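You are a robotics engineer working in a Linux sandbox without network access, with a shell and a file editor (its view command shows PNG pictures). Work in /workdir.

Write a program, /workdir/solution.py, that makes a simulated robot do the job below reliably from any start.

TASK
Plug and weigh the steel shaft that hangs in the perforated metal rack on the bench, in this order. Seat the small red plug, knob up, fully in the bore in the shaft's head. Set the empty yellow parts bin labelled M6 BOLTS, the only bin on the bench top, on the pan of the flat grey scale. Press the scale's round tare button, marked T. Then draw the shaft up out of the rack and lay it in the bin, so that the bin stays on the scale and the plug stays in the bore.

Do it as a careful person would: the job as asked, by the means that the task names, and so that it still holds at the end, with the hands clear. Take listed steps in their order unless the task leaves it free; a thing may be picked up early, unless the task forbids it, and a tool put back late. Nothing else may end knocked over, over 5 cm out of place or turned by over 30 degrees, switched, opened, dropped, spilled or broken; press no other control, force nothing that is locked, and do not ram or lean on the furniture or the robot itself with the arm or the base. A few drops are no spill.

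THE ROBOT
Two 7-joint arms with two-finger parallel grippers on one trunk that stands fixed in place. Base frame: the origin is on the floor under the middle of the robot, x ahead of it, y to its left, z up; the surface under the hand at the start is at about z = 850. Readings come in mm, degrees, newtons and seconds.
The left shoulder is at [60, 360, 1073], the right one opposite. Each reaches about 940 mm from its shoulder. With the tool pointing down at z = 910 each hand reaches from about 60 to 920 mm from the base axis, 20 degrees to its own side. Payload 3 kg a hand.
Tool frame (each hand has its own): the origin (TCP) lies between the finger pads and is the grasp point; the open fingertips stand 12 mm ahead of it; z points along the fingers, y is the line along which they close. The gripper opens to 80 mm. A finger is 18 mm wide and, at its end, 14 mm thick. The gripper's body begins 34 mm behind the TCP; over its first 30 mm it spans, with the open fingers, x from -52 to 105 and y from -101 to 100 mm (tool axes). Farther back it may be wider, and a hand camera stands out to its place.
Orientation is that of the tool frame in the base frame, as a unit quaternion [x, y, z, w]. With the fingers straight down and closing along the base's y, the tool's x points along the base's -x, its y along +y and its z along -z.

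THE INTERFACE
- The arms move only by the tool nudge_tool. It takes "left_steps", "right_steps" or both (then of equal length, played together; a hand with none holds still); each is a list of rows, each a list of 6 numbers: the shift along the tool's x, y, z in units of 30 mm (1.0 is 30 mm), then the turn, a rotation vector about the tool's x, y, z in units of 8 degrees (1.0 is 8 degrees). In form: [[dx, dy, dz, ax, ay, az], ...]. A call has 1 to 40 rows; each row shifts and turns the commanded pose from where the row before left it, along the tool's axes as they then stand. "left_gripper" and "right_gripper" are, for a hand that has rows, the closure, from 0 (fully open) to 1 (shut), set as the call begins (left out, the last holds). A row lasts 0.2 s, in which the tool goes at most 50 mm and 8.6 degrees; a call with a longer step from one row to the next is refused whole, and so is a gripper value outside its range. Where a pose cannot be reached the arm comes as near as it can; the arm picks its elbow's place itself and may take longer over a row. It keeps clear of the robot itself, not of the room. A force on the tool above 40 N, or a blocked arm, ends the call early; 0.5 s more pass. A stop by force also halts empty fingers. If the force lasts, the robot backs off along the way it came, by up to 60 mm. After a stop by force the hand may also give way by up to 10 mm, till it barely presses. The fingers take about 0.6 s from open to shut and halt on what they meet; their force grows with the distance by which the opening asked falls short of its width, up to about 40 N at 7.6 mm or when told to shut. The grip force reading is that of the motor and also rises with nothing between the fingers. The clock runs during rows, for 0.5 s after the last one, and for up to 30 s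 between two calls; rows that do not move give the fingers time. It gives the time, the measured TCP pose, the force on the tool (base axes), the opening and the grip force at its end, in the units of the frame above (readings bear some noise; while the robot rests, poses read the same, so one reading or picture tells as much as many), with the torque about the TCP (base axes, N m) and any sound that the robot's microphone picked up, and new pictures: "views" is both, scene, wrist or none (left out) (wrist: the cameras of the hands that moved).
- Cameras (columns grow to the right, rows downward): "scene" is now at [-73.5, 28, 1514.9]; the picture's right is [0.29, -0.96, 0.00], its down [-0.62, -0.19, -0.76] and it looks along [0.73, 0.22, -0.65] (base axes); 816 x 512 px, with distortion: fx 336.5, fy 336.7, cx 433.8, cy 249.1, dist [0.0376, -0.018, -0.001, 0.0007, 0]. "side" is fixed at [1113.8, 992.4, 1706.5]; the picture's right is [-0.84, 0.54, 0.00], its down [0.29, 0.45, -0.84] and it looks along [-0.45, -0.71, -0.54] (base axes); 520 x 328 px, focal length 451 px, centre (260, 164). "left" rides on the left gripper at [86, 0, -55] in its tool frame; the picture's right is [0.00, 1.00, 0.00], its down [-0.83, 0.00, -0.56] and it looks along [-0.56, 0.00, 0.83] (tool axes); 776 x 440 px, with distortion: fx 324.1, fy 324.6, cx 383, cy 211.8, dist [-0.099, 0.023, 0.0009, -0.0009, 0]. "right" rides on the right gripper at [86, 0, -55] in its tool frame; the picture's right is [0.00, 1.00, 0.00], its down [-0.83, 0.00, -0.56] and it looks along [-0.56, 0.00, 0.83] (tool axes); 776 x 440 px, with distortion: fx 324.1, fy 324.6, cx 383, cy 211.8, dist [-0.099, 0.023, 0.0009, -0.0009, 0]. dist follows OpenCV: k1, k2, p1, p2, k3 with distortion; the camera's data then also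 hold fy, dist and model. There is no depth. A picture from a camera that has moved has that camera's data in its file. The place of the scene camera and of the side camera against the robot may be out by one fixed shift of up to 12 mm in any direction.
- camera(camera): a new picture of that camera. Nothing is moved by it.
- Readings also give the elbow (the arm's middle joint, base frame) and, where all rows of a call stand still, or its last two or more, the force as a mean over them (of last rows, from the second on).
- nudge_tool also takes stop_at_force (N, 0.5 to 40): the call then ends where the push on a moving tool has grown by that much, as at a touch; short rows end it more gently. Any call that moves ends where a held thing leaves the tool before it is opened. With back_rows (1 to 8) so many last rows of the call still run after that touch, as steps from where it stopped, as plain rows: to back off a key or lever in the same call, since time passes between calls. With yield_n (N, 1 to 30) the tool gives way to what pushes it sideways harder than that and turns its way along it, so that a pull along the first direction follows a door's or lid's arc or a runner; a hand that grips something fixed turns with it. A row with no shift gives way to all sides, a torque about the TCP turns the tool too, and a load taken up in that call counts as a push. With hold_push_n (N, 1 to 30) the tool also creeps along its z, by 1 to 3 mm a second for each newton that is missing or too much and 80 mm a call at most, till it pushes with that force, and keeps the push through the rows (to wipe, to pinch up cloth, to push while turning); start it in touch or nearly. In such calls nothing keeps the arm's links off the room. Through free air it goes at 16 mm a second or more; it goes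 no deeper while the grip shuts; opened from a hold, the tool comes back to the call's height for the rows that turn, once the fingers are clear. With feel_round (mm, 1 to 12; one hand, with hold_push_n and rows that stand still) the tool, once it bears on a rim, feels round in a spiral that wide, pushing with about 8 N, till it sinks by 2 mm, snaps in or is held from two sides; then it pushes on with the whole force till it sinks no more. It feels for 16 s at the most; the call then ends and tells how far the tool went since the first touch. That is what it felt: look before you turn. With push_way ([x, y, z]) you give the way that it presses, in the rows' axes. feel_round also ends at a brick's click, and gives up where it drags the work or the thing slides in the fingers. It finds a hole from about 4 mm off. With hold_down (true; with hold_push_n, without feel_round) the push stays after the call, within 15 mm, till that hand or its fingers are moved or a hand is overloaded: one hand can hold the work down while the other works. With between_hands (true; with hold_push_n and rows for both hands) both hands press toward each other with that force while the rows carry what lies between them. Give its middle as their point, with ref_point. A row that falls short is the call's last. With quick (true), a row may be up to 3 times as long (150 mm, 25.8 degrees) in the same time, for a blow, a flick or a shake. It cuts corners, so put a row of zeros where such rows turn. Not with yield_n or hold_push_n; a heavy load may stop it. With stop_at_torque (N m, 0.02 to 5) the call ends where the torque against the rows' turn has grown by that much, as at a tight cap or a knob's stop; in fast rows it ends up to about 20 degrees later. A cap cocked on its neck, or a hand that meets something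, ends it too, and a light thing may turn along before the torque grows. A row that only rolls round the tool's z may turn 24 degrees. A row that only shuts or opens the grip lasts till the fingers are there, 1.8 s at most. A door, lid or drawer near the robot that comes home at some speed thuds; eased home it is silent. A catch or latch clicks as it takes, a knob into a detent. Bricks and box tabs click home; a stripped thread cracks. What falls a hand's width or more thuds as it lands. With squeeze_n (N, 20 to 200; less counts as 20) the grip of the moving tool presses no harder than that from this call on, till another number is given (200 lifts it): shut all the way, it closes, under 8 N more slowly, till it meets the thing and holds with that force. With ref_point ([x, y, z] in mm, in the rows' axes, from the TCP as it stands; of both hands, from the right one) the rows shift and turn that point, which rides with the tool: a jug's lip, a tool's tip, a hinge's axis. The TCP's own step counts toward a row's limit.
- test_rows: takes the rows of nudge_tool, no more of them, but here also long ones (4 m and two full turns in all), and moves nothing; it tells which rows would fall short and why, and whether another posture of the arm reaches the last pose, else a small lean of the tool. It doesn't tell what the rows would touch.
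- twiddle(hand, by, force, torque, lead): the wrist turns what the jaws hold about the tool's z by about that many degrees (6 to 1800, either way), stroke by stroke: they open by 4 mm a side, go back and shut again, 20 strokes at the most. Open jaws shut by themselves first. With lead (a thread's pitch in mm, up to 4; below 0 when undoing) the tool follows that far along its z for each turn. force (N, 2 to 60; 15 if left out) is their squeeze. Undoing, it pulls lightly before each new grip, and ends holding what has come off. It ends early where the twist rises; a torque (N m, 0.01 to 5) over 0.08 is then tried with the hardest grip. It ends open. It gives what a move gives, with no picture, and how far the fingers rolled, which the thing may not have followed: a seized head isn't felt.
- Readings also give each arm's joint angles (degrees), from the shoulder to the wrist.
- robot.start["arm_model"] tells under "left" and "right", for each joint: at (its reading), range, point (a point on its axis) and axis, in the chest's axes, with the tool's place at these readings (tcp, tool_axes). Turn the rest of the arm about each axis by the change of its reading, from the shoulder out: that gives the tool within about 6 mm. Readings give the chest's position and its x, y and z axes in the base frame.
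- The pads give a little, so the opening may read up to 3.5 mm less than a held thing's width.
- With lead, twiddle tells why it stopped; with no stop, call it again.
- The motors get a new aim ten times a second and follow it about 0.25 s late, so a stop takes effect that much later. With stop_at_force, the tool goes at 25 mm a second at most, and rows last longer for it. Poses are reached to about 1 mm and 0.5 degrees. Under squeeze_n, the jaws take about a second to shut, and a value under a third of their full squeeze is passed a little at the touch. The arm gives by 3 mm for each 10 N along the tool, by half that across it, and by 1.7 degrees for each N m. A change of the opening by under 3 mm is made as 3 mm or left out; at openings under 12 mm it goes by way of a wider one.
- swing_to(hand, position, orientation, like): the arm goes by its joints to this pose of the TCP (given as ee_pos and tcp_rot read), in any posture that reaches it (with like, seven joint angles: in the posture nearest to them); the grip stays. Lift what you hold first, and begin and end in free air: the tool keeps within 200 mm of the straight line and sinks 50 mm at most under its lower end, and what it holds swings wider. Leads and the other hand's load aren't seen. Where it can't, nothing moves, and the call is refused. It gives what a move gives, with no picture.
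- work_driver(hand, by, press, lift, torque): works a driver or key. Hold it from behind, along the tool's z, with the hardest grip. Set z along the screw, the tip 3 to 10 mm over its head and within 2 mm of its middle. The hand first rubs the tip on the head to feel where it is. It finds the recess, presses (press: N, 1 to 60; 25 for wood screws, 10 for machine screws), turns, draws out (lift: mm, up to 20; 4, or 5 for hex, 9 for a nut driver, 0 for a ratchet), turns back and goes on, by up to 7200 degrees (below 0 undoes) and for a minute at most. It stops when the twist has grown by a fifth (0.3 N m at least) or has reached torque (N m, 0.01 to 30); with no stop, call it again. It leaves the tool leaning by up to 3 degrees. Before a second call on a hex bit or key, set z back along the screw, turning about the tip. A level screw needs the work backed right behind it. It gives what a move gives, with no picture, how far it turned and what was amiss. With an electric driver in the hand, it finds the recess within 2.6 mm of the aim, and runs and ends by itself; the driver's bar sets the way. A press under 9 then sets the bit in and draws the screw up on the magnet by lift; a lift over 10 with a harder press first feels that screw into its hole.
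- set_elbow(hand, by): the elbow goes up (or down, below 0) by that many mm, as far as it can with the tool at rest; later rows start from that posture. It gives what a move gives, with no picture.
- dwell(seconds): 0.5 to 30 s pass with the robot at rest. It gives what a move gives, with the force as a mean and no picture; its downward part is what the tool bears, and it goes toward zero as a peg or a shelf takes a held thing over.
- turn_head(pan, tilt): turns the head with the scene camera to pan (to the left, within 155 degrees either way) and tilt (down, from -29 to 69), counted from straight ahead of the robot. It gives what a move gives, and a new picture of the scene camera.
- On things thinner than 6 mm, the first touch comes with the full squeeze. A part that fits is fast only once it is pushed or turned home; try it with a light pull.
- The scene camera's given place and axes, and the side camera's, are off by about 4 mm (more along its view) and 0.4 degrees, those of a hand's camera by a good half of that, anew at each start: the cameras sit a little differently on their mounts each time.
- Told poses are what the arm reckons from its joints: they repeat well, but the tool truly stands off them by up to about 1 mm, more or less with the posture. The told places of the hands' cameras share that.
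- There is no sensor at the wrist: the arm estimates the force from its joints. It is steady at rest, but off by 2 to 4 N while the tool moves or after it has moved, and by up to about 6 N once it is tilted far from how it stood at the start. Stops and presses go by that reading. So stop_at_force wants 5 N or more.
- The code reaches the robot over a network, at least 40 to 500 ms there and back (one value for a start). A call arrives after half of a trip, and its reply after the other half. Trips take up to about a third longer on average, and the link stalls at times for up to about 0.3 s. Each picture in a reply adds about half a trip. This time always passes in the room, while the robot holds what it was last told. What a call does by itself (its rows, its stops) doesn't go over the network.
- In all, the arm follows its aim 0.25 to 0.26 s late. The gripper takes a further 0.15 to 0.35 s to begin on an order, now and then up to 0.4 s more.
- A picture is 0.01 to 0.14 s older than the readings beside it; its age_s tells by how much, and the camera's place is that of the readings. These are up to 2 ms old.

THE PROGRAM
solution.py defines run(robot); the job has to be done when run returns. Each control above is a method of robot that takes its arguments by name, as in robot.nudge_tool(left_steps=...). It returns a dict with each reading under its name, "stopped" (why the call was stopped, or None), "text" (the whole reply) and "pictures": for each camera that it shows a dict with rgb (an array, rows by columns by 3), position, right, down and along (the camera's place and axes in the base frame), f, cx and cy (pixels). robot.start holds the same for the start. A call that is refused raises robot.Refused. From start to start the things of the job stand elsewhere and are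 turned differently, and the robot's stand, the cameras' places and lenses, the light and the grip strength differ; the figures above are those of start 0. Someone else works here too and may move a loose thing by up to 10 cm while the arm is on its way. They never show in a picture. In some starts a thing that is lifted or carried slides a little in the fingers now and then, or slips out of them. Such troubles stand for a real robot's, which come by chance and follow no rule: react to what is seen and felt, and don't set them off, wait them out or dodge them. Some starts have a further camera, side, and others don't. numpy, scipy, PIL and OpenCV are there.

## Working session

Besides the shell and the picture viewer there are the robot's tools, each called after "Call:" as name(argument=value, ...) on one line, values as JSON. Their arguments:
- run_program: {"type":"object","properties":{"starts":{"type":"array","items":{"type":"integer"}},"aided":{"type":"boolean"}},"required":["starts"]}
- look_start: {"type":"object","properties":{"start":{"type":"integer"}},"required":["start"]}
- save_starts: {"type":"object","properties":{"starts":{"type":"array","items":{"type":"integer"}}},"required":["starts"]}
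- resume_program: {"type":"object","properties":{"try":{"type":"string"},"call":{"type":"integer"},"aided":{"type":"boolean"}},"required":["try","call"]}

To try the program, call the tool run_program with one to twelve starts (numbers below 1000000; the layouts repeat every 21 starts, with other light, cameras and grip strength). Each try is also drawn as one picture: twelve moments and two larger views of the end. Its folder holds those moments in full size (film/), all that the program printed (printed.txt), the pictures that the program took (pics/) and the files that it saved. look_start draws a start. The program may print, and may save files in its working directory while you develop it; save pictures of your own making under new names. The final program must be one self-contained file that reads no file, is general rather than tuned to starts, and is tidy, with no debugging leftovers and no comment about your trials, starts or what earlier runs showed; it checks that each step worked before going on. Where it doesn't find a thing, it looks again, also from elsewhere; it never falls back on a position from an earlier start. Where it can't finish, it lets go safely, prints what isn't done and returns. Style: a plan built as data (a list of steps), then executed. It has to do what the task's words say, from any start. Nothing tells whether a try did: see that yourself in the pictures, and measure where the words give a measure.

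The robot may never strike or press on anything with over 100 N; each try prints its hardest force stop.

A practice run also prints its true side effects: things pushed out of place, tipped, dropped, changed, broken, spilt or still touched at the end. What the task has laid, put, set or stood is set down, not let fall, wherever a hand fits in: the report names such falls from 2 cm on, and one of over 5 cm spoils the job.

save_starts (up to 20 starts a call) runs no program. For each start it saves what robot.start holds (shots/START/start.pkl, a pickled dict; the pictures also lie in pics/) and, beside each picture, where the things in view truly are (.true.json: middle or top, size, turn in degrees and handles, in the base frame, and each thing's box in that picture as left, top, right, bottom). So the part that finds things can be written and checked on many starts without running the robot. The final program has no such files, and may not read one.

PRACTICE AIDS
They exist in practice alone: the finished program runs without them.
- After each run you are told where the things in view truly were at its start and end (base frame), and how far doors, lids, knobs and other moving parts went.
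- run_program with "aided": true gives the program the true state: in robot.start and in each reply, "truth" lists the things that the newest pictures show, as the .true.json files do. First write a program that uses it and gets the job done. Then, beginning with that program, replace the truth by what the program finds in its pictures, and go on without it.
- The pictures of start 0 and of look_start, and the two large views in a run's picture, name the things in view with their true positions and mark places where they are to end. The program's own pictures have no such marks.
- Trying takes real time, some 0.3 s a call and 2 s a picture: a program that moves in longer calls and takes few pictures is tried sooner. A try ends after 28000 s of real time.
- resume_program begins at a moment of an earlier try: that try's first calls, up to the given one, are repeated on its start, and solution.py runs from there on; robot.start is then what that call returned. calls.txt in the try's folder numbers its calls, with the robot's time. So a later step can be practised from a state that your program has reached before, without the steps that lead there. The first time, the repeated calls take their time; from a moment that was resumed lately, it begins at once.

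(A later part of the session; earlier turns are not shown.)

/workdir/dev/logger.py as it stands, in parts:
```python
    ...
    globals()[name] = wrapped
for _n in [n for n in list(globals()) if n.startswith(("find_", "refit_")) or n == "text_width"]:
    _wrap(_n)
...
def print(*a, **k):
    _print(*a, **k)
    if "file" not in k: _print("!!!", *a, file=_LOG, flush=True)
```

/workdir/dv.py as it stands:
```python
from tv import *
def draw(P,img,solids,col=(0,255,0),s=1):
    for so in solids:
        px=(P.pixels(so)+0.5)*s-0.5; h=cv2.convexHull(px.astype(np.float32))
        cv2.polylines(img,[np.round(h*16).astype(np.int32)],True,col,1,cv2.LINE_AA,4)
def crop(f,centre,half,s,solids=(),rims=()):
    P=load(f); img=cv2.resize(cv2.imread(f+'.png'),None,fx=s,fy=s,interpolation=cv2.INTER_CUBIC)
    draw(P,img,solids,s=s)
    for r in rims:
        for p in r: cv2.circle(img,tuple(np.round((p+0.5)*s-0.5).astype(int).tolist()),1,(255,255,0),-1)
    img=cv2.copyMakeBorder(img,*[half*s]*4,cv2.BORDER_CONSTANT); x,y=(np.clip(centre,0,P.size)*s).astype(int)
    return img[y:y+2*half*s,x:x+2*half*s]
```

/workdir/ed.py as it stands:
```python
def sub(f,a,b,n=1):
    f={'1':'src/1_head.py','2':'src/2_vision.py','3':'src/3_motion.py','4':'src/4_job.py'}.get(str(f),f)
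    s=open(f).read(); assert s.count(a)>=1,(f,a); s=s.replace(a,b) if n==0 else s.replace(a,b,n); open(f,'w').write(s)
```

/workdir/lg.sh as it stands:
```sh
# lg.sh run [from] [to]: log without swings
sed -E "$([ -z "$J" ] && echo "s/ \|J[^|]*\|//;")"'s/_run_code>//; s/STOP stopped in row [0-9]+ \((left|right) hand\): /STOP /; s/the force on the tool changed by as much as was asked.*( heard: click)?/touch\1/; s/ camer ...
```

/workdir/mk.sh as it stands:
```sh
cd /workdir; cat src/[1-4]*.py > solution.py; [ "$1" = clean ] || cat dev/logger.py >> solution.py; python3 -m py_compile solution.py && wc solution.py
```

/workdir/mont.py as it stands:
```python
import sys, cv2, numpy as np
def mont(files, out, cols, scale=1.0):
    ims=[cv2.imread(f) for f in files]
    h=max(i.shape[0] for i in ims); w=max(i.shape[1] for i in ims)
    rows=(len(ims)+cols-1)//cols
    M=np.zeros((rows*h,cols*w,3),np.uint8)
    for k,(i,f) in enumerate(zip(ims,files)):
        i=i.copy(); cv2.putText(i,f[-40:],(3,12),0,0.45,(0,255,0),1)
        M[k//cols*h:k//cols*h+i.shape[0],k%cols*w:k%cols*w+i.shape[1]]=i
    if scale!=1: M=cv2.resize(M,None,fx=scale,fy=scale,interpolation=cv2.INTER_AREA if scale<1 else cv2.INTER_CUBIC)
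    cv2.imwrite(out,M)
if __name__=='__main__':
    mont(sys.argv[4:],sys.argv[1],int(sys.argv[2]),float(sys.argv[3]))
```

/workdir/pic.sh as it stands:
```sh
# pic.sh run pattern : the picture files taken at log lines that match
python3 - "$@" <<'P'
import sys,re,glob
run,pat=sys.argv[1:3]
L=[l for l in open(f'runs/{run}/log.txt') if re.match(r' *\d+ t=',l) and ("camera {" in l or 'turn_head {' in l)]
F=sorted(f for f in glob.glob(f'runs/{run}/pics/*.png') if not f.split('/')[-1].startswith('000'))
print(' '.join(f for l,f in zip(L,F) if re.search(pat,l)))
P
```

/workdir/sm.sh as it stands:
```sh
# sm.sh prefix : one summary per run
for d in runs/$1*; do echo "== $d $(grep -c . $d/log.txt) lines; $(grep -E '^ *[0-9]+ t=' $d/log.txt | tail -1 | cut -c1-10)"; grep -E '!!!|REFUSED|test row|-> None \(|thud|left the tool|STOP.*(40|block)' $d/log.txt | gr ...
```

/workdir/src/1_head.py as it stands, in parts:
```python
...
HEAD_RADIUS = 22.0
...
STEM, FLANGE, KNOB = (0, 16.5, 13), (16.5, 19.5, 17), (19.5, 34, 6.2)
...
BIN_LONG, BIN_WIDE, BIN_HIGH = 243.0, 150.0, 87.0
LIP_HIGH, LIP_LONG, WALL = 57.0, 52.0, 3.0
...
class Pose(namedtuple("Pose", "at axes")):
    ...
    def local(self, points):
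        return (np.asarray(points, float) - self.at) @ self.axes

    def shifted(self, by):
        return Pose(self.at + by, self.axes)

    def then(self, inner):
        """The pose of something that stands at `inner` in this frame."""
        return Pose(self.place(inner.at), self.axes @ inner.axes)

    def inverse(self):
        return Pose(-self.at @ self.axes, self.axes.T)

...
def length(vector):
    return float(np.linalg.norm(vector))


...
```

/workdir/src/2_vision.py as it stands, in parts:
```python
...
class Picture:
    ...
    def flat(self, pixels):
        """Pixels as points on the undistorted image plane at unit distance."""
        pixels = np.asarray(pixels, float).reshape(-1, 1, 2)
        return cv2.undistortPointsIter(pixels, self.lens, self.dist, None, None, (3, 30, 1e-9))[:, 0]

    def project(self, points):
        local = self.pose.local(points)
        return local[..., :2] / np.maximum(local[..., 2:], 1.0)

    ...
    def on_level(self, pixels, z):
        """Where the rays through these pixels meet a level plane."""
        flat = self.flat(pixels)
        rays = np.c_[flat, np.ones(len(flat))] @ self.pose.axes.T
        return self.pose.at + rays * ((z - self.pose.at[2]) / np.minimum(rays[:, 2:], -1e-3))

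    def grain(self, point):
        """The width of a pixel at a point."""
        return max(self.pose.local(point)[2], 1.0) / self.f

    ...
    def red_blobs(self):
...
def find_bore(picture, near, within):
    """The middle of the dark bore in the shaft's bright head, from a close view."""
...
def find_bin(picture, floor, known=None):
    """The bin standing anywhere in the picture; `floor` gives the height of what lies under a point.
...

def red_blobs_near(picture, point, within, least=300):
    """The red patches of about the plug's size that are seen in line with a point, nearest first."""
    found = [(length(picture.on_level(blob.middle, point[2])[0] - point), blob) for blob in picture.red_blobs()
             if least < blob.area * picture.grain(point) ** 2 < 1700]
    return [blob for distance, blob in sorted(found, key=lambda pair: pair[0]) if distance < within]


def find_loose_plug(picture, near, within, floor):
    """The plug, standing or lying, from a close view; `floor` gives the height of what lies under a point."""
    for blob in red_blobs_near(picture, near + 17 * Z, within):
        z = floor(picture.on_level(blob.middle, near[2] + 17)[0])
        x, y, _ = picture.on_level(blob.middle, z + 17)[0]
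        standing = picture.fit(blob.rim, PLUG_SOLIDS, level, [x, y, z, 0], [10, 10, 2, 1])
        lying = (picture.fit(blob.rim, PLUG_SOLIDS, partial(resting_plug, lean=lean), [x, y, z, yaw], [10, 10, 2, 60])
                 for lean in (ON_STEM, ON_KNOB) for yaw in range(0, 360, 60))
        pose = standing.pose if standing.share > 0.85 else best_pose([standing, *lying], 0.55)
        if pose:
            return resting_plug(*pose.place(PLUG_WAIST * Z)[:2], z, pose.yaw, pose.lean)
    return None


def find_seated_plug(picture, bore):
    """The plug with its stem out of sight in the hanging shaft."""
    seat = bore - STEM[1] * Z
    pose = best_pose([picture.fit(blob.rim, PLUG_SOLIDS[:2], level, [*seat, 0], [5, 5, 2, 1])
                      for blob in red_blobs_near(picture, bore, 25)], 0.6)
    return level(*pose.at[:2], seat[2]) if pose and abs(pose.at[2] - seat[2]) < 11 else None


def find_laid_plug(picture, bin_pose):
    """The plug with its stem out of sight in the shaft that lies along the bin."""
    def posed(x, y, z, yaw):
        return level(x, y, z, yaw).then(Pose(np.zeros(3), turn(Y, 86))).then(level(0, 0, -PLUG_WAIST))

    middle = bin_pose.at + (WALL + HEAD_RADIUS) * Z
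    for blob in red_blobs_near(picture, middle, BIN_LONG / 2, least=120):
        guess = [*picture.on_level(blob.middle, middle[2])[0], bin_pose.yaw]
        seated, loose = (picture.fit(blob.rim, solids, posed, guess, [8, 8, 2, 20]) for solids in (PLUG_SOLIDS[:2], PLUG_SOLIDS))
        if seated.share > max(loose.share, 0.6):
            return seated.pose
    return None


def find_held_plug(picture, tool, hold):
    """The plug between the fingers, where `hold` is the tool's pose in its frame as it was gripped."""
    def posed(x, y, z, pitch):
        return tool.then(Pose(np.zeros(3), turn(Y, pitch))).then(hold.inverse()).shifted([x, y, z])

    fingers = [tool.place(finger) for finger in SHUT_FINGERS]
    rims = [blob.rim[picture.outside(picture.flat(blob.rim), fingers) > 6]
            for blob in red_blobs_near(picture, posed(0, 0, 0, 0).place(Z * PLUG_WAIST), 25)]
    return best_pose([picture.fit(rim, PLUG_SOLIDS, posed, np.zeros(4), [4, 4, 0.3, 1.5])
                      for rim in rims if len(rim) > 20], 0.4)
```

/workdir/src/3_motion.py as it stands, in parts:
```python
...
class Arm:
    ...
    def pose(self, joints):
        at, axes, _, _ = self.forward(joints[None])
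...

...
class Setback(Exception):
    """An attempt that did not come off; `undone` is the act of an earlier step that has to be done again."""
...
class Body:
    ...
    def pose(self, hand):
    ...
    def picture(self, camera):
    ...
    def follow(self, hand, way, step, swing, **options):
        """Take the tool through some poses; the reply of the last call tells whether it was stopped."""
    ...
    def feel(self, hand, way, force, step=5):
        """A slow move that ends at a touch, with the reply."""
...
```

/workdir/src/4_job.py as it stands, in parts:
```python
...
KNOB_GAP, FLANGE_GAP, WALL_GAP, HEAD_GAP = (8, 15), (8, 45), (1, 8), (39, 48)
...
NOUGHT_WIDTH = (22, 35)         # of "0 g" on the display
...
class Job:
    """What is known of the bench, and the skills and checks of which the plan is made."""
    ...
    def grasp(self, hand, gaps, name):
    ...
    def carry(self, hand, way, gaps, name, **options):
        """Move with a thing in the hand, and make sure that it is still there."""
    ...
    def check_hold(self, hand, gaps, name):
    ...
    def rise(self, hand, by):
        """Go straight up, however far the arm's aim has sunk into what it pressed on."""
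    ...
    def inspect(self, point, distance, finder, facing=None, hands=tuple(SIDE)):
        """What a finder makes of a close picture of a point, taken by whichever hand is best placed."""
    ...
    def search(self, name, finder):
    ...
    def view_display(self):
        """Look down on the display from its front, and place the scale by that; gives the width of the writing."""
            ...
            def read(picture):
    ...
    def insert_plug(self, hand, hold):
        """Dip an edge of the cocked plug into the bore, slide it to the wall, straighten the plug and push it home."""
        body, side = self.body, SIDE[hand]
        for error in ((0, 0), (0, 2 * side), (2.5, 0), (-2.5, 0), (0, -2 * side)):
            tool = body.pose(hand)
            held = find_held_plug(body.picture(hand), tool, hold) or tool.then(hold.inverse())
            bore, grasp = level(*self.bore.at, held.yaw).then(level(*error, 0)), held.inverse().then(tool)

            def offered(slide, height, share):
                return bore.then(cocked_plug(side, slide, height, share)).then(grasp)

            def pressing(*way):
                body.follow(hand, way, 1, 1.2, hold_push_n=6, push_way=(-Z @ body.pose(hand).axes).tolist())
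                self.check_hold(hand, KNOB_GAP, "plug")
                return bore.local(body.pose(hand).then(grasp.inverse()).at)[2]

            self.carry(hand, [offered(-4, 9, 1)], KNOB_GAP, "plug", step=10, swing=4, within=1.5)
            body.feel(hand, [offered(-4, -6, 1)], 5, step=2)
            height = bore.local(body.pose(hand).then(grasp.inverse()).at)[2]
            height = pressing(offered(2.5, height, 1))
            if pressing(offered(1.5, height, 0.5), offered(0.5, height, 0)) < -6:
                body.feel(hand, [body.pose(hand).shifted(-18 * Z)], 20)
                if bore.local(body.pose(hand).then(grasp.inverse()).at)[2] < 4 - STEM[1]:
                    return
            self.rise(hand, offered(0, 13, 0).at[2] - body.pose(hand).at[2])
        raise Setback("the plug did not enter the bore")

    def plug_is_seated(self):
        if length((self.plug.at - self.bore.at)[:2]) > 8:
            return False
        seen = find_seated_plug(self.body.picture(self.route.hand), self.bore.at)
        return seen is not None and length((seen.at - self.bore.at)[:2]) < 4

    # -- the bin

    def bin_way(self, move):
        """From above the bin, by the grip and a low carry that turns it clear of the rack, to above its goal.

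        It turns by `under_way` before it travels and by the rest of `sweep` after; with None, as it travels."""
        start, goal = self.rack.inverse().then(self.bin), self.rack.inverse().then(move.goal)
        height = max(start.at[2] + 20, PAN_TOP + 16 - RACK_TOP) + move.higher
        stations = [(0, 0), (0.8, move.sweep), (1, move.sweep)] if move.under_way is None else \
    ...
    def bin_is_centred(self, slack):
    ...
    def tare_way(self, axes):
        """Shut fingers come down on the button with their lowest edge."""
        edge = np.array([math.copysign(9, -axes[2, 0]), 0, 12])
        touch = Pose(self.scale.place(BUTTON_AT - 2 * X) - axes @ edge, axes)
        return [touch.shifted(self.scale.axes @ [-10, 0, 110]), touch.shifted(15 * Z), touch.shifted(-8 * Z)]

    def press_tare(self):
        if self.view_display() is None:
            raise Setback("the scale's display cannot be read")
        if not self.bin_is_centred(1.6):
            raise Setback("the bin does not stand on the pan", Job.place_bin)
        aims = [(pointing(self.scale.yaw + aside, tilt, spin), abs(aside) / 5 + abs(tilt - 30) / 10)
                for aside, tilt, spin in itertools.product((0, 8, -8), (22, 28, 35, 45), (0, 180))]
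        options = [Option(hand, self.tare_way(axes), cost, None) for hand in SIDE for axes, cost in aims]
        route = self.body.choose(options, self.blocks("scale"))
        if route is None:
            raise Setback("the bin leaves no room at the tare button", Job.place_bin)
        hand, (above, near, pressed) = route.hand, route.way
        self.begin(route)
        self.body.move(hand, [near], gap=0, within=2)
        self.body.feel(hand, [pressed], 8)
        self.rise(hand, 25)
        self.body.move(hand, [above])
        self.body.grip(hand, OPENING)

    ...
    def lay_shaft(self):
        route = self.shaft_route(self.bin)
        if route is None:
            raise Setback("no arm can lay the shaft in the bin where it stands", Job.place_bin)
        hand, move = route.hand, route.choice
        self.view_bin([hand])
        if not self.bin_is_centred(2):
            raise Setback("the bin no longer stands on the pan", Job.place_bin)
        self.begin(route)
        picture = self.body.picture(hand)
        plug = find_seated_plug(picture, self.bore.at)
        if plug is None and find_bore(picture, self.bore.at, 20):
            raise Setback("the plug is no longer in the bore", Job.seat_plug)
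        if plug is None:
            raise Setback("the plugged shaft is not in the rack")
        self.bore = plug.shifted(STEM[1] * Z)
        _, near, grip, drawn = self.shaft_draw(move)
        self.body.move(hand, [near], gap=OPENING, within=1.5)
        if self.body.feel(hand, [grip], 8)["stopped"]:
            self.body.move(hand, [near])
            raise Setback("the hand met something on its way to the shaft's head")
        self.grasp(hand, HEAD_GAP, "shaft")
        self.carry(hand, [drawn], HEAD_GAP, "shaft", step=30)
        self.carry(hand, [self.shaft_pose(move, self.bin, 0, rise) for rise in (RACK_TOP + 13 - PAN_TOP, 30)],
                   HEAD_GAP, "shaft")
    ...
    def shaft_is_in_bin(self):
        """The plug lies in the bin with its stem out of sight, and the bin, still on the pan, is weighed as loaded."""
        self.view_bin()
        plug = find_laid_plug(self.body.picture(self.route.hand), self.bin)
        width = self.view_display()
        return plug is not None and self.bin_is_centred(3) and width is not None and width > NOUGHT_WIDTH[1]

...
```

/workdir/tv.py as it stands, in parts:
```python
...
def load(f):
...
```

```bash
cd /workdir && for s in 11 12; do echo == $s; grep -A2 -E "lay_shaft>picture|plug_is_seated>picture" runs/024_start$s/log.txt | grep -v '^--' | cut -c1-120; done; for s in 0 2 3 4; do echo == $s; grep -B3 -A5 -E "shaft_is_in_bin>picture" runs/024_start$s/log.txt | grep -E 'find|text|share' | cut -c1-120; done; sh lg.sh 024_start2 95 118
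```

```text
== 11
 54 t=105 attempt>plug_is_seated>picture camera {'camera': 'right'}
        share 0.95/0.6
      find_seated_plug -> [ 749.5 -166.7 1021.5] yaw 0.0 (0.1s)
 97 t=194 attempt>lay_shaft>picture camera {'camera': 'right'}
      find_seated_plug -> None (0.1s)
      find_bore -> None (0.0s)
104 t=206 attempt>lay_shaft>picture camera {'camera': 'right'}
      find_seated_plug -> None (0.1s)
      find_bore -> None (0.0s)
111 t=219 attempt>lay_shaft>picture camera {'camera': 'right'}
      find_seated_plug -> None (0.1s)
      find_bore -> None (0.0s)
118 t=231 attempt>lay_shaft>picture camera {'camera': 'right'}
      find_seated_plug -> None (0.1s)
      find_bore -> None (0.0s)
== 12
 39 t=66 attempt>plug_is_seated>picture camera {'camera': 'left'}
        share 0.95/0.6
      find_seated_plug -> [ 749.1  332.3 1021.5] yaw 0.0 (0.1s)
 84 t=148 attempt>lay_shaft>picture camera {'camera': 'left'}
      find_seated_plug -> None (0.1s)
      find_bore -> None (0.0s)
 91 t=157 attempt>lay_shaft>picture camera {'camera': 'left'}
      find_seated_plug -> None (0.1s)
      find_bore -> None (0.0s)
 98 t=168 attempt>lay_shaft>picture camera {'camera': 'left'}
      find_seated_plug -> None (0.1s)
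      find_bore -> None (0.0s)
105 t=178 attempt>lay_shaft>picture camera {'camera': 'left'}
      find_seated_plug -> None (0.1s)
      find_bore -> None (0.0s)
== 0
        share 0.95/0.65
      find_bin -> [630.7 -30.3 868. ] yaw 89.6 (0.1s)
      find_laid_plug -> None (0.1s)
      find_scale -> [623.5 -28.2 868. ] yaw 1.0 (0.6s)
      text_width -> 49.5 (0.0s)
== 2
        share 0.97/0.65
      find_bin -> [481.5  24.1 868. ] yaw -89.1 (0.1s)
      find_laid_plug -> None (0.1s)
      find_scale -> [473.7  19.3 868. ] yaw 0.7 (0.7s)
      text_width -> 49.5 (0.0s)
== 3
        share 0.94/0.65
      find_bin -> [531.4  71.8 868. ] yaw -90.1 (0.1s)
      find_laid_plug -> None (0.2s)
      find_scale -> [521.3  69.5 868. ] yaw 1.0 (0.6s)
      text_width -> 50.0 (0.0s)
== 4
        share 0.91/0.65
      find_bin -> [733.9 -31.7 868. ] yaw 90.7 (0.1s)
      find_laid_plug -> None (0.1s)
      find_scale -> [720.7 -26.  868. ] yaw 1.0 (0.7s)
      text_width -> 48.0 (0.0s)
 95 t=170 attempt>lay_shaft>move r [ 624.2  238.2 1039.8] F[2.8 0.6 0.8] g80.0
 96 t=172 attempt>lay_shaft>feel r [ 654.1  232.  1022. ] F[ 2.2  3.1 -0.3] g80.0
 97 t=175 lay_shaft>grasp>grip r [ 654.2  231.4 1022.1] F[2.8 2.3 0. ] g43.3
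 98 t=177 lay_shaft>carry>move r [ 653.5  231.5 1170. ] F[ 1.7  2.3 -9. ] g43.3
 99 t=179 lay_shaft>carry>move r [ 466.1   96.5 1064.7] F[ 2.7  2.4 -9. ] g42.9
100 t=181 lay_shaft>carry>move r [ 466.7  116.3 1046.7] F[ 2.8  1.8 -8.3] g42.9
101 t=182 attempt>lay_shaft>feel r [ 466.7  116.  1036.7] F[ 1.7  0.4 -6.8] g42.9 STOP touch
102 t=188 lay_shaft>carry>move r [469.2 -44.2 940.6] F[-1.3  0.  -3.6] g43.3
103 t=191 attempt>lay_shaft>feel r [471.2 -54.3 913.8] F[-0.3 -2.5 -5.7] g43.3 STOP touch
104 t=193 lay_shaft>release>grip r [471.1 -54.1 913.1] F[-1.8 -1.  -0.2] g56.2
105 t=194 attempt>lay_shaft>rise r [470.5 -54.  973.2] F[-0.4 -0.6  0.4] g56.2
106 t=196 attempt>lay_shaft>rise r [ 470.6  -54.9 1073.5] F[-1.1  0.2 -0.9] g56.2
110 t=203 close_up>inspect>picture 'left'}
        share 0.97/0.65
      find_bin -> [481.5  24.1 868. ] yaw -89.1 (0.1s)
111 t=203 attempt>shaft_is_in_bin>picture 'left'}
      find_laid_plug -> None (0.1s)
113 t=206 close_up>inspect>picture 'left'}
      find_scale -> [473.7  19.3 868. ] yaw 0.7 (0.7s)
      text_width -> 49.5 (0.0s)
      choose(114) -> ('right', 11, 'azimuth=15 spin=180 early=0') (1.0s)
117 t=215 close_up>inspect>picture 'right'}
        share 0.96/0.65
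      find_bin -> [479.5  23.3 868. ] yaw -89.6 (0.1s)
```

```bash
cd /workdir && python3 mont.py v/m.png 2 0.8 $(sh pic.sh 024_start11 'lay_shaft>picture' | cut -d' ' -f1) $(sh pic.sh 024_start12 'lay_shaft>picture'| cut -d' ' -f1) $(for s in 0 2 3 4; do sh pic.sh 024_start$s 'shaft_is_in_bin>picture'; done)
```

```text
(no output)
```

View /workdir/v/m.png

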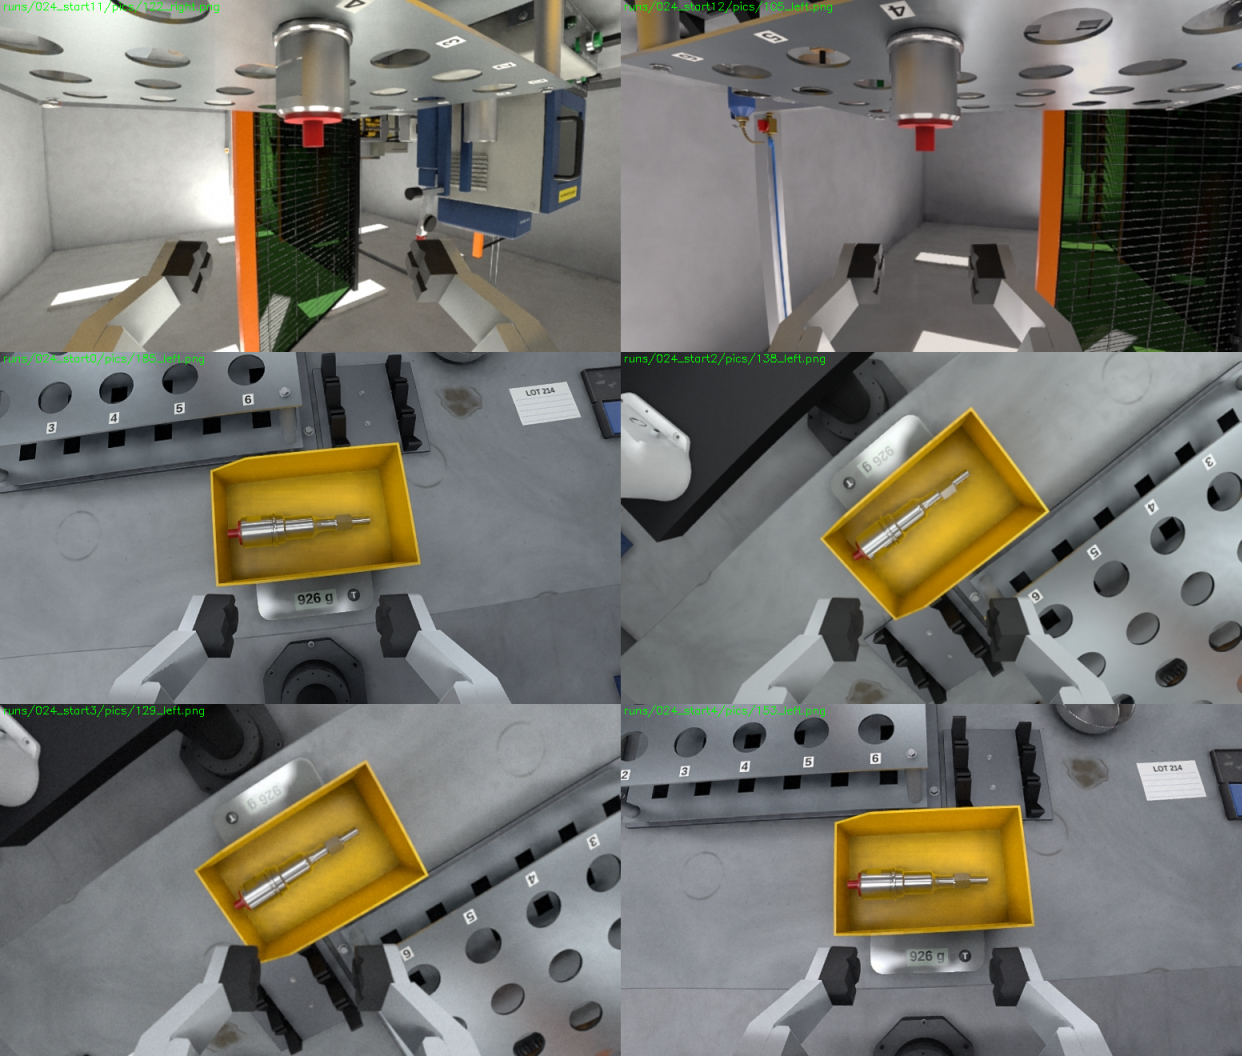

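```bash
cd /workdir && J=1 sh lg.sh 024_start2 82 95; sh sm.sh 024_start2; cat > bst.py <<'EOF'
import re,glob,sys,numpy as np
S={0:(800,182),1:(550,-368),2:(650,232),3:(700,282),4:(900,182),5:(600,82),6:(800,182),7:(900,182),8:(800,282),9:(550,232),10:(750,232),11:(750,-168),12:(750,332),13:(750,-68),14:(750,82),15:(550,-368),16:(750,-168),17:(550,32),18:(600,282),19:(600,82),20:(800,82)}
for d in sorted(sum([glob.glob(f'runs/{p}*') for p in sys.argv[1:]],[])):
    s=np.array(S[int(d.split('start')[1])%21]); out=[]; last=''
    for l in open(d+'/log.txt'):
        if 'camera {' in l: last=l.split()[2].split('>')[-2][:6]+l.split("'")[-2][0]
        m=re.match(r' *(find_bore|find_seated_plug|bore) -> \[ *(\S+) +(\S+)',l)
        if m: out.append(f"{last if m[1]!='bore' else 'FELT'} {float(m[2])-s[0]:.1f},{float(m[3])-s[1]:.1f}")
    print(d[5:], ' | '.join(out))
EOF
python3 bst.py 022 023 024
```

```text
 83 t=151 lay_shaft>begin>can_follow test ok
 84 t=151 attempt>lay_shaft>picture 'right'}
        share 0.97/0.6
      find_seated_plug -> [ 654.3  231.2 1021.5] yaw 0.0 (0.1s)
 85 t=153 attempt>lay_shaft>move r [ 621.2  231.3 1038.8] F[3.5 2.2 0.5] g80.0 |J62,39,-15,81,-66,40,-80|
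 86 t=155 attempt>lay_shaft>feel r [ 652.1  231.4 1021.6] F[2.4 0.9 2.1] g80.0 |J60,45,-14,74,-64,39,-82|
 87 t=158 lay_shaft>grasp>grip r [ 652.1  231.6 1021.8] F[2.4 0.8 2. ] g43.3 |J60,45,-14,74,-64,39,-82|
 88 t=160 lay_shaft>carry>move r [ 651.4  231.3 1128.7] F[ 4.4 -0.2  0.5] g0.0 |J58,38,-10,71,-58,44,-94| STOP the held thing left the tool; the commanded pose is now the
!!! lay the shaft in the bin: the shaft is not in the hand
      choose(114) -> ('right', 13, 'azimuth=-15 spin=180 early=0') (1.0s)
 90 t=163 close_up>inspect>picture 'right'}
        share 0.92/0.65
      find_bin -> [479.8  22.2 868. ] yaw -89.5 (0.1s)
 93 t=168 lay_shaft>begin>can_follow test ok
 94 t=168 attempt>lay_shaft>picture 'right'}
        share 0.97/0.6
      find_seated_plug -> [ 656.   230.2 1021.5] yaw 0.0 (0.1s)
 95 t=170 attempt>lay_shaft>move r [ 624.2  238.2 1039.8] F[2.8 0.6 0.8] g80.0 |J64,47,-13,66,-58,59,-80|
== runs/024_start2 189 lines; 129 t=237 
 69 t=127 attempt>press_tare>feel r [365.6 -33.6 884.9] g0.0 STOP stopped in row 6 (right hand): the force on the tool passed its limit at 40 N (the readings are from after the heard: click
 88 t=160 lay_shaft>carry>move r [ 651.4 231.3 1128.7] g0.0 STOP stopped in row 4 (right hand): the held thing left the tool; the commanded pose is now the measured one
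!!! lay the shaft in the bin: the shaft is not in the hand
 find_laid_plug -> None (0.1s)
 find_seated_plug -> None (0.1s)
 find_bore -> None (0.0s)
!!! lay the shaft in the bin: the plugged shaft is not in the rack
 find_seated_plug -> None (0.1s)
 find_bore -> None (0.0s)
!!! lay the shaft in the bin: the plugged shaft is not in the rack
!!! Not done: lay the shaft in the bin
022_start1 inspecr -1.8,-1.3 | sight_r 1.9,-0.8 | plug_ir 1.6,-0.4 | lay_shr 1.5,1.0
022_start5 inspecl -1.0,2.1 | sight_l 0.1,-1.7 | plug_il -0.3,-1.6 | lay_shl 1.4,0.4
022_start6 inspecl 4.1,1.1 | sight_l 4.4,0.7 | plug_il 2.1,1.3 | lay_shl 5.1,1.1
022_start7 inspecl -1.2,-0.2 | sight_l 1.4,-0.1 | plug_il 0.2,-1.0 | lay_shl 2.4,-0.3
022_start9 inspecl 0.0,1.0 | sight_l 0.6,-0.6 | plug_il -0.8,-0.4 | lay_shl 1.4,0.0
023_start15 inspecr -3.4,0.0 | sight_r 1.2,-4.3 | plug_ir -0.2,-2.3 | lay_shr 4.3,1.0 | lay_shr 4.7,2.6
024_start0 inspecl 0.1,-2.4 | sight_l -0.1,-1.1 | sight_l 0.5,-1.4 | plug_il 0.6,-1.0 | lay_shl 0.9,-0.7
024_start10 inspecl -1.2,-0.1 | sight_l -0.5,-1.8 | plug_il -1.1,-2.2 | lay_shl 1.5,-0.1
024_start11 inspecr 1.6,1.4 | sight_r 1.3,-0.6 | plug_ir -0.5,1.3
024_start12 inspecl 0.0,-0.5 | sight_l 0.1,0.4 | plug_il -0.9,0.3
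024_start2 inspecl -0.1,-1.4 | sight_l -0.5,1.4 | plug_il 0.0,0.8 | lay_shr 4.3,-0.8 | lay_shr 6.0,-1.8
024_start3 inspecl -3.0,-0.8 | sight_l 1.9,-0.2 | plug_il 2.0,0.2 | lay_shr 1.5,0.0
024_start4 inspecl -0.6,0.0 | sight_l 0.7,0.5 | plug_il -0.3,0.7 | lay_shl 1.5,1.2
024_start8 inspecl 1.8,0.9 | sight_l 0.0,0.5 | plug_il 0.3,0.8 | lay_shl 0.4,0.5
```

```bash
cd /workdir && cat tv.py | head -30; grep -h "choose(1[012]" runs/024_start11/log.txt runs/024_start12/log.txt | head -12; cat > t10.py <<'EOF'
from dv import *
import subprocess,re
out=[]
for run in ['023_start15']+[f'024_start{s}' for s in (0,2,3,4,8,10)]:
    f=subprocess.run(['sh','pic.sh',run,'shaft_is_in_bin>picture'],capture_output=True,text=True).stdout.split()[0][:-4]
    P=load(f); b=find_bin(P,lambda p:868.)
    for blob in P.red_blobs():
        p=P.on_level(blob.middle,893)[0]
        if length(p-b.at)<200:
            print(run,b.local(p).round(0),round(blob.area*P.grain(p)**2), b.local(P.on_level(blob.rim,893)).ptp(0).round(0) if hasattr(np.ndarray,'ptp') and 0 else np.ptp(b.local(P.on_level(blob.rim,893)),axis=0).round(0))
            out.append(crop(f,blob.middle,30,3,rims=[blob.rim]))
cv2.imwrite('v/m.png',np.hstack(out))
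EOF
python3 t10.py
```

```text
import json,pickle,glob,time,sys
exec(open('src/1_head.py').read()+open('src/2_vision.py').read())
np.set_printoptions(precision=1,suppress=True,linewidth=200)
def load(f):
    d=json.load(open(f+'.json')); d['rgb']=cv2.imread(f+'.png')[...,::-1]; return Picture(d)
def truth(i):
    T={}
    for f in glob.glob(f'shots/{i}/pics/*.true.json'):
        for t in json.load(open(f))['things']: T[t['name']]=t
    return T
if __name__=='__main__':
  for i in range(int(sys.argv[1]),int(sys.argv[2])):
    T=truth(i); sh=np.array(T['steel shaft']['centre']); P=load(f'shots/{i}/pics/000_scene')
    t=time.time(); r=find_rack(P); t1=time.time()
    s=f'{i} '
    if r:
        s+=f'rack {(r.pose.at-sh)[:2]-[125,40]} {r.pose.yaw:.0f} {r.share:.2f} '
        h=likely_heads(P,r.pose); s+=f'head#{[length((x-sh)[:2])<40 for x in h+[sh]].index(True)} '
        sc=find_scale(P,r.pose.shifted(r.pose.axes@[-RACK_HALF[0]-STRIP/2,0,0]),(STRIP/2+20,800))
        s+=f"scale {(sc.at-T['kitchen scale pan']['top'])[:2]} {sc.yaw:.0f} {text_width(P,sc)} " if sc else 'no scale '
    t2=time.time()
    b=find_bin(P,lambda p:BENCH); tb=T['yellow parts bin']
    s+=f"bin {(b.pose.at-tb['centre'])[:2]} {wrap(b.pose.yaw+90-tb['yaw']):.0f} {b.share:.2f} " if b else 'no bin '
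    print(s,'t %.1f %.1f %.1f'%(t1-t,t2-t1,time.time()-t2))
      choose(108) -> ('right', 0, 'azimuth=30 spin=0 early=0') (0.7s)
      choose(120) -> ('right', 14, 'azimuth=0 spin=180 early=0') (0.9s)
      choose(108) -> ('right', 0, 'azimuth=30 spin=0 early=0') (0.7s)
      choose(108) -> ('right', -4, 'azimuth=30 spin=0 early=0') (0.8s)
      choose(108) -> ('right', -10, 'azimuth=30 spin=0 early=0') (0.8s)
      choose(108) -> ('right', -16, 'azimuth=30 spin=0 early=0') (0.8s)
      choose(120) -> ('left', 13, 'azimuth=13 spin=180 early=0') (0.7s)
      choose(114) -> ('left', 8, 'azimuth=-17 spin=0 early=0') (0.7s)
      choose(114) -> ('left', 7, 'azimuth=-17 spin=0 early=0') (0.6s)
      choose(114) -> ('left', 4, 'azimuth=-17 spin=0 early=0') (0.7s)
      choose(114) -> ('left', -2, 'azimuth=-17 spin=0 early=0') (0.7s)
      choose(114) -> ('left', -8, 'azimuth=-17 spin=0 early=0') (0.7s)
023_start15 [102.  17.  25.] 226 [19. 26.  0.]
024_start0 [102.   7.  25.] 200 [19. 26.  0.]
024_start2 [111. -25.  25.] 121 [16. 13.  0.]
024_start3 [110.  -4.  25.] 133 [17. 15.  0.]
024_start4 [101.   8.  25.] 176 [19. 23.  0.]
024_start8 [100.  16.  25.] 211 [20. 24.  0.]
024_start10 [103.   6.  25.] 184 [20. 21.  0.]
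```

View /workdir/v/m.png

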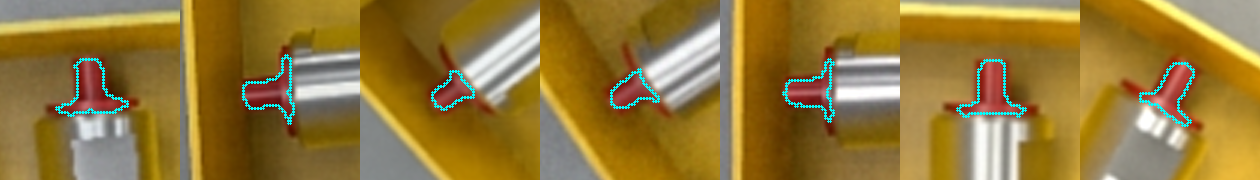

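```bash
cd /workdir && J=1 sh lg.sh 024_start0 14 72 | sed -E 's/(attempt|seat_plug|insert_plug)>//g' | cut -c1-140
```

```text
 16 t=38 sight_bore>begin>can_follow test ok
 17 t=40 sight_bore>move l [ 799.8  179.4 1087.6] F[0.2 1.4 0.7] g79.9 |J15,24,-2,94,1,32,-181|
 18 t=40 sight_bore>picture 'left'}
      find_bore -> [ 799.9  180.9 1038. ] yaw 0.0 (0.0s)
 19 t=42 sight_bore>rise l [ 799.8  179.7 1157.7] F[ 0.1  0.8 -0.1] g79.9 |J15,21,-1,87,1,41,-180|
 21 t=45 hover_over_plug>begin>can_follow test ok
 22 t=46 take_plug>hover_over_plug>move l [ 638.2 -282.   919.7] F[ 0.9  1.4 -0.1] g50.0 |J52,59,-4,58,-16,37,-142|
 23 t=46 take_plug>hover_over_plug>picture 'left'}
      find_loose_plug -> [ 636.1 -281.5  850. ] yaw 0.0 (0.1s)
 24 t=49 take_plug>move l [ 636.7 -281.3  911.5] F[1.  1.4 0.8] g50.0 |J52,59,-5,58,-16,36,-141|
 25 t=51 take_plug>feel l [ 635.9 -281.8  885.7] F[-1.2  1.4  1.9] g50.0 |J52,62,-5,58,-17,34,-141|
 26 t=54 take_plug>grasp>grip l [ 635.8 -281.8  885.9] F[-1.1  1.4  2.1] g10.8 |J52,62,-5,58,-17,34,-141|
 27 t=58 carry>move l [ 798.9  182.  1084.3] F[-0.2  1.8 -0.8] g10.9 |J17,24,-4,94,3,32,-182|
 28 t=58 picture 'left'}
        share 0.93/0.4
      find_held_plug -> [ 798.9  182.2 1048.7] yaw -13.6 lean 3.0 (0.1s)
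 29 t=61 carry>move l [ 798.8  185.  1082.3] F[-1.2  1.6 -0.4] g10.9 |J8,23,5,97,18,28,-191|
 30 t=63 feel l [ 798.9  184.7 1077.3] F[-0.5  2.4  1.2] g10.9 |J8,24,5,97,18,28,-192| STOP touch
 31 t=66 pressing l [ 800.3  190.  1071.4] F[0.2 1.5 1.2] g10.9 |J7,24,6,97,20,27,-194|
 32 t=69 pressing l [ 798.4  182.2 1063.1] F[-0.3  2.4  5.7] g10.9 |J17,24,-3,98,3,25,-182|
 33 t=71 feel l [ 798.7  181.8 1062.2] F[-0.8  1.7  3.8] g10.9 |J16,24,-3,99,3,23,-182| STOP touch
 34 t=72 rise l [ 799.5  182.5 1086. ] F[-1.5  1.4  1.5] g10.9 |J16,23,-3,98,2,26,-182|
 35 t=72 picture 'left'}
        share 0.96/0.4
      find_held_plug -> [ 802.9  181.3 1050.1] yaw -13.6 lean 4.8 (0.1s)
 36 t=75 carry>move l [ 800.9  186.  1082. ] F[-1.   0.9 -0.1] g10.9 |J8,25,5,93,16,34,-190|
 37 t=77 feel l [ 800.6  186.6 1077.1] F[0.1 1.2 2.3] g10.9 |J7,25,6,94,17,33,-191| STOP touch
 38 t=80 pressing l [ 801.7  190.3 1071.2] F[-1.3 -3.4  4.1] g10.9 |J7,25,6,94,17,33,-191|
 39 t=83 pressing l [ 800.4  183.6 1065.2] F[-2.  -4.3  2.6] g10.9 |J15,25,-2,95,2,31,-181|
 40 t=85 feel l [ 800.4  183.6 1062.3] F[-2.2 -1.2  3.1] g10.9 |J14,25,-1,96,2,28,-181| STOP touch
 41 t=87 rise l [ 800.6  184.4 1086.7] F[-0.3  1.5  0.3] g10.9 |J14,24,-1,94,1,31,-181|
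 42 t=87 picture 'left'}
        share 0.92/0.4
      find_held_plug -> [ 803.   183.7 1050.6] yaw -13.5 lean 0.8 (0.1s)
 43 t=89 carry>move l [ 801.6  184.2 1082.4] F[-1.   1.3  0.4] g10.9 |J6,25,7,93,16,33,-189|
 44 t=91 feel l [ 801.2  183.7 1077. ] F[-0.6  1.3  2. ] g10.9 |J6,25,7,94,16,32,-189| STOP touch
 45 t=94 pressing l [ 802.2  190.5 1070. ] F[ 0.7 -1.7  3.7] g10.9 |J6,25,7,94,16,32,-191|
 46 t=97 pressing l [ 801.1  183.6 1062.7] F[0.2 0.8 5.8] g10.9 |J14,25,-1,95,1,30,-181|
 47 t=99 feel l [ 801.5  182.8 1062.4] F[-1.4 -0.4  3.7] g10.9 |J14,25,-0,96,0,28,-180| STOP touch
 48 t=101 rise l [ 801.8  182.9 1087. ] F[-0.5  1.8  0.8] g10.9 |J13,24,0,94,0,31,-180|
 49 t=101 picture 'left'}
        share 0.90/0.4
      find_held_plug -> [ 804.4  182.4 1050.8] yaw -13.4 lean 1.3 (0.1s)
 50 t=103 carry>move l [ 796.4  185.3 1082.3] F[0.8 0.9 0.2] g10.9 |J6,24,8,94,15,33,-188|
 51 t=105 feel l [ 796.4  184.8 1079.3] F[0.5 1.4 0.4] g10.9 |J6,24,8,95,15,33,-189| STOP touch
 52 t=108 pressing l [ 797.5  189.9 1079. ] F[ 0.3 -2.2  6.3] g10.9 |J4,24,9,95,16,32,-190|
 53 t=111 pressing l [ 796.3  183.9 1078. ] F[0.7 1.5 5.5] g10.9 |J12,24,1,96,0,31,-180|
 54 t=112 rise l [ 796.9  185.2 1082.5] F[ 0.   0.6 -1.7] g10.9 |J13,24,1,95,-1,32,-180|
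 55 t=112 picture 'left'}
        share 0.85/0.4
      find_held_plug -> [ 798.1  185.1 1046.3] yaw -13.4 lean 0.4 (0.1s)
 56 t=115 carry>move l [ 798.5  181.9 1082.9] F[-0.2  3.3 -1.8] g10.9 |J5,24,9,94,14,33,-188|
 57 t=117 feel l [ 797.9  182.9 1078.3] F[ 1.2  2.  -0.4] g10.9 |J5,24,9,95,14,31,-189| STOP touch
 58 t=120 pressing l [ 800.4  188.1 1076.8] F[-0.1  0.4  4.6] g10.9 |J4,25,9,95,15,32,-190|
 59 t=123 pressing l [ 798.9  179.  1078.2] F[-1.   0.1  7. ] g10.9 |J13,24,1,95,-2,31,-178|
 60 t=124 rise l [ 798.4  179.7 1081.9] F[-1.3  0.7 -1.2] g10.9 |J13,24,1,94,-2,32,-178|
!!! seat the plug in the shaft's bore: the plug did not enter the bore
 61 t=131 make_safe l [ 637.6 -282.7  901.1] F[1.3 2.  0.3] g10.9 |J49,61,1,57,-23,37,-138|
 62 t=133 make_safe>feel l [ 636.5 -281.7  890.3] F[1.6 1.1 0.5] g10.9 |J49,61,1,58,-24,35,-138| STOP touch
 63 t=135 make_safe>release>grip l [ 636.5 -281.7  890.2] F[1.6 1.2 0.1] g35.8 |J49,61,1,58,-24,35,-138|
 64 t=137 make_safe>rise l [ 637.4 -282.1 1020.3] F[-0.1  0.9 -1.4] g35.8 |J48,52,4,56,-23,46,-142|
 67 t=144 views>overview>head_picture turn_head {'pan': 17.2, 'tilt': 40.5}
 70 t=150 close_up>inspect>picture 'right'}
      find_loose_plug -> [ 638.5 -282.6  850. ] yaw -0.0 (0.1s)
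      choose(168) -> ('left', 18, 'hold=-180/150@[ 0.   0.  35.9] pick=-48 goal=bore put=11 lean=0 steep=0 slant=0') (0.7s)
```

```bash
cd /workdir && cat > ist.py <<'EOF'
import re,glob,sys
for d in sorted(sum([glob.glob(f'runs/{p}*') for p in sys.argv[1:]],[])):
    out=[]
    for l in open(d+'/log.txt'):
        m=re.search(r'(take_plug>feel|insert_plug>feel|pressing|insert_plug>rise) . \[ *\S+ +\S+ +([\d.]+)',l)
        if m:
            z=float(m[2])
            if m[1]=='take_plug>feel': g=z-(868 if z>897 else 850); out.append(f'| g{g:.1f}')
            elif m[1]=='insert_plug>rise': out.append('X')
            else: out.append(f'{z-g-1038:.1f}')
    print(d[5:],' '.join(out))
EOF
python3 ist.py 02
```

```text
020_start1 
020_start17 
020_start5 
020_start6 
020_start7 
020_start9 
021_start17 | g36.1 -1.0 -4.9 -15.3 -15.9
022_start1 | g34.4 1.1 -2.9 -13.4 -16.5
022_start5 | g35.7 -1.3 -7.6 -15.8 -16.9
022_start6 | g36.5 -1.6 -7.3 -15.8 -16.9
022_start7 | g36.7 | g35.9 -0.8 -6.1 -15.2 -15.5
022_start9 | g35.8 4.6 -2.0 -9.9 -17.7
023_start15 | g34.6 -0.9 -5.3 -15.3 -15.8
024_start0 | g35.7 3.6 -2.3 -10.6 -11.5 X 3.4 -2.5 -8.5 -11.4 X 3.3 -3.7 -11.0 -11.3 X 5.6 5.3 4.3 X 4.6 3.1 4.5 X | g36.3 -0.5 -7.4 -14.7 -15.0
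024_start10 | g36.3 0.1 -5.7 -13.6 -15.5
024_start11 | g36.1 4.1 3.2 2.5 X 1.7 -4.9 -11.0 -12.1 X 3.4 -4.8 -11.9 -12.5 X 1.0 -5.4 -11.9 -13.4
024_start12 | g35.5 -1.4 -8.0 -15.1 -16.8
024_start2 | g35.1 1.8 -3.6 -12.6 -14.8
024_start3 | g36.5 -1.9 -5.3 -13.8 -16.9
024_start4 | g36.1 | g35.9 -0.6 -1.6 -16.0 -16.1
024_start8 | g35.4 -1.2 -7.3 -15.4 -16.1
```

```bash
cd /workdir && cat > /tmp/e.py <<'EOF'
from ed import sub
s=open('src/4_job.py').read()
i=s.index('            def pressing(*way):'); j=s.index('        raise Setback("the plug did not enter the bore")')
s=s[:i]+'''            def foot():
                return bore.local(body.pose(hand).then(grasp.inverse()).at)[2]

            def press_along(*way):
                body.follow(hand, way, 1, 1.2, hold_push_n=6, push_way=(-Z @ body.pose(hand).axes).tolist())
                self.check_hold(hand, KNOB_GAP, "plug")

            self.carry(hand, [offered(-4, 12, 1)], KNOB_GAP, "plug", step=10, swing=4, within=1.5)
            body.feel(hand, [offered(-4, -6, 1)], 5, step=2)
            rim = max(foot(), 0)        # higher if the plug has slid in the fingers
            press_along(offered(2.5, foot(), 1))
            press_along(offered(1.5, foot(), 0.5), offered(0.5, foot(), 0))
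            if foot() < rim - 6:
                body.feel(hand, [body.pose(hand).shifted(-18 * Z)], 20, step=3)
                if foot() < rim + 4 - STEM[1]:
                    return
            self.rise(hand, 16 - foot())
'''+s[j:]
i=s.index('    def plug_is_seated(self):'); j=s.index('    # -- the bin')
s=s[:i]+'''    def plug_is_seated(self):
        """A last look from just above, which also gives the best place for the bore."""
        if length((self.plug.at - self.bore.at)[:2]) > 12:
            return False
        seen = find_seated_plug(self.body.picture(self.route.hand), self.bore.at)
        if seen is None or length((seen.at - self.bore.at)[:2]) > 6:
            return False
        self.bore = seen.shifted(STEM[1] * Z)
        return True

'''+s[j:]
open('src/4_job.py','w').write(s)
sub(4,'''        plug = find_seated_plug(picture, self.bore.at)
        if plug is None and find_bore(picture, self.bore.at, 20):
            raise Setback("the plug is no longer in the bore", Job.seat_plug)
        if plug is None:
            raise Setback("the plugged shaft is not in the rack")
        self.bore = plug.shifted(STEM[1] * Z)
''','''        if not red_blobs_near(picture, self.bore.at + 6 * Z, 14):
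            if self.inspect(self.bore.at, 240, partial(find_bore, near=self.bore.at, within=20)):
                raise Setback("the plug is no longer in the bore", Job.seat_plug)
            raise Setback("the plugged shaft is not in the rack")
''')
sub(4,'''        picture = self.body.picture(hand)
        if not red_blobs_near(picture, self.bore.at + 6 * Z, 14):''','''        if not red_blobs_near(self.body.picture(hand), self.bore.at + 6 * Z, 14, (150, 1300)):''')
sub(4,'''        self.body.feel(hand, [pressed], 8)''','''        self.body.feel(hand, [pressed], 9, step=1.5)''')
sub(4,'''touch.shifted(15 * Z), touch.shifted(-8 * Z)]''','''touch.shifted(10 * Z), touch.shifted(-10 * Z)]''')
sub(4,'''        plug = find_laid_plug(self.body.picture(self.route.hand), self.bin)
        width = self.view_display()
        return plug is not None and self.bin_is_centred(3) and width is not None and width > NOUGHT_WIDTH[1]''',
'''        plugged = shows_laid_plug(self.body.picture(self.route.hand), self.bin)
        width = self.view_display()
        return plugged and self.bin_is_centred(3) and width is not None and width > NOUGHT_WIDTH[1]''')
s=open('src/2_vision.py').read()
i=s.index('def find_laid_plug('); j=s.index('def find_held_plug(')
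s=s[:i]+'''def shows_laid_plug(picture, bin_pose):
    """Whether, seen from above, just the knob and the edge of the flange show near the bin's lip."""
    for blob in picture.red_blobs():
        point = picture.on_level(blob.middle, bin_pose.at[2] + WALL + HEAD_RADIUS)[0]
        x, y, _ = bin_pose.local(point)
        if 70 < x < BIN_LONG / 2 and abs(y) < BIN_WIDE / 2 and 60 < blob.area * picture.grain(point) ** 2 < 450:
            return True
    return False


'''+s[j:]
i=s.index('def red_blobs_near('); j=s.index('def find_loose_plug(')
s=s[:i]+'''def red_blobs_near(picture, point, within, areas=(300, 1700)):
    """The red patches of about the plug's size that are seen in line with a point, nearest first."""
    grain = picture.grain(point)
    found = [(length(picture.flat(blob.middle)[0] - picture.project(point)) * picture.f * grain, blob)
             for blob in picture.red_blobs() if areas[0] < blob.area * grain ** 2 < areas[1]]
    return [blob for distance, blob in sorted(found, key=lambda pair: pair[0]) if distance < within]


'''+s[j:]
open('src/2_vision.py','w').write(s)
sub('dev/logger.py','''n == "text_width"''','''n in ("text_width", "shows_laid_plug")''')
EOF
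python3 -c "import sys; sys.path.insert(0,'.'); exec(open('/tmp/e.py').read())" && sh mk.sh; cat > t11.py <<'EOF'
from dv import *
import subprocess,re
S={0:(800,182),1:(550,-368),2:(650,232),3:(700,282),4:(900,182),5:(600,82),6:(800,182),7:(900,182),8:(800,282),9:(550,232),10:(750,232),11:(750,-168),12:(750,332),13:(750,-68),14:(750,82),15:(550,-368),16:(750,-168),17:(550,32),18:(600,282),19:(600,82),20:(800,82)}
for run in ['023_start15']+[f'024_start{s}' for s in (0,2,3,4,8,10,11,12)]:
    f=subprocess.run(['sh','pic.sh',run,'lay_shaft>picture'],capture_output=True,text=True).stdout.split()[0][:-4]
    P=load(f); p=np.r_[S[int(run.split('start')[1])],1044]
    print(run,[(round(b.area*P.grain(p)**2), round(length(P.flat(b.middle)[0]-P.project(p))*P.f*P.grain(p),1)) for b in red_blobs_near(P,p,30,(50,3000))])
EOF
python3 t11.py
```

```text
 1525  9120 76104 solution.py
023_start15 [(781, np.float64(1.3))]
024_start0 [(837, np.float64(1.5))]
024_start2 [(796, np.float64(1.2))]
024_start3 [(808, np.float64(1.8))]
024_start4 [(765, np.float64(3.2))]
024_start8 [(823, np.float64(2.1))]
024_start10 [(801, np.float64(3.1))]
024_start11 [(427, np.float64(2.7))]
024_start12 [(319, np.float64(2.2))]
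```

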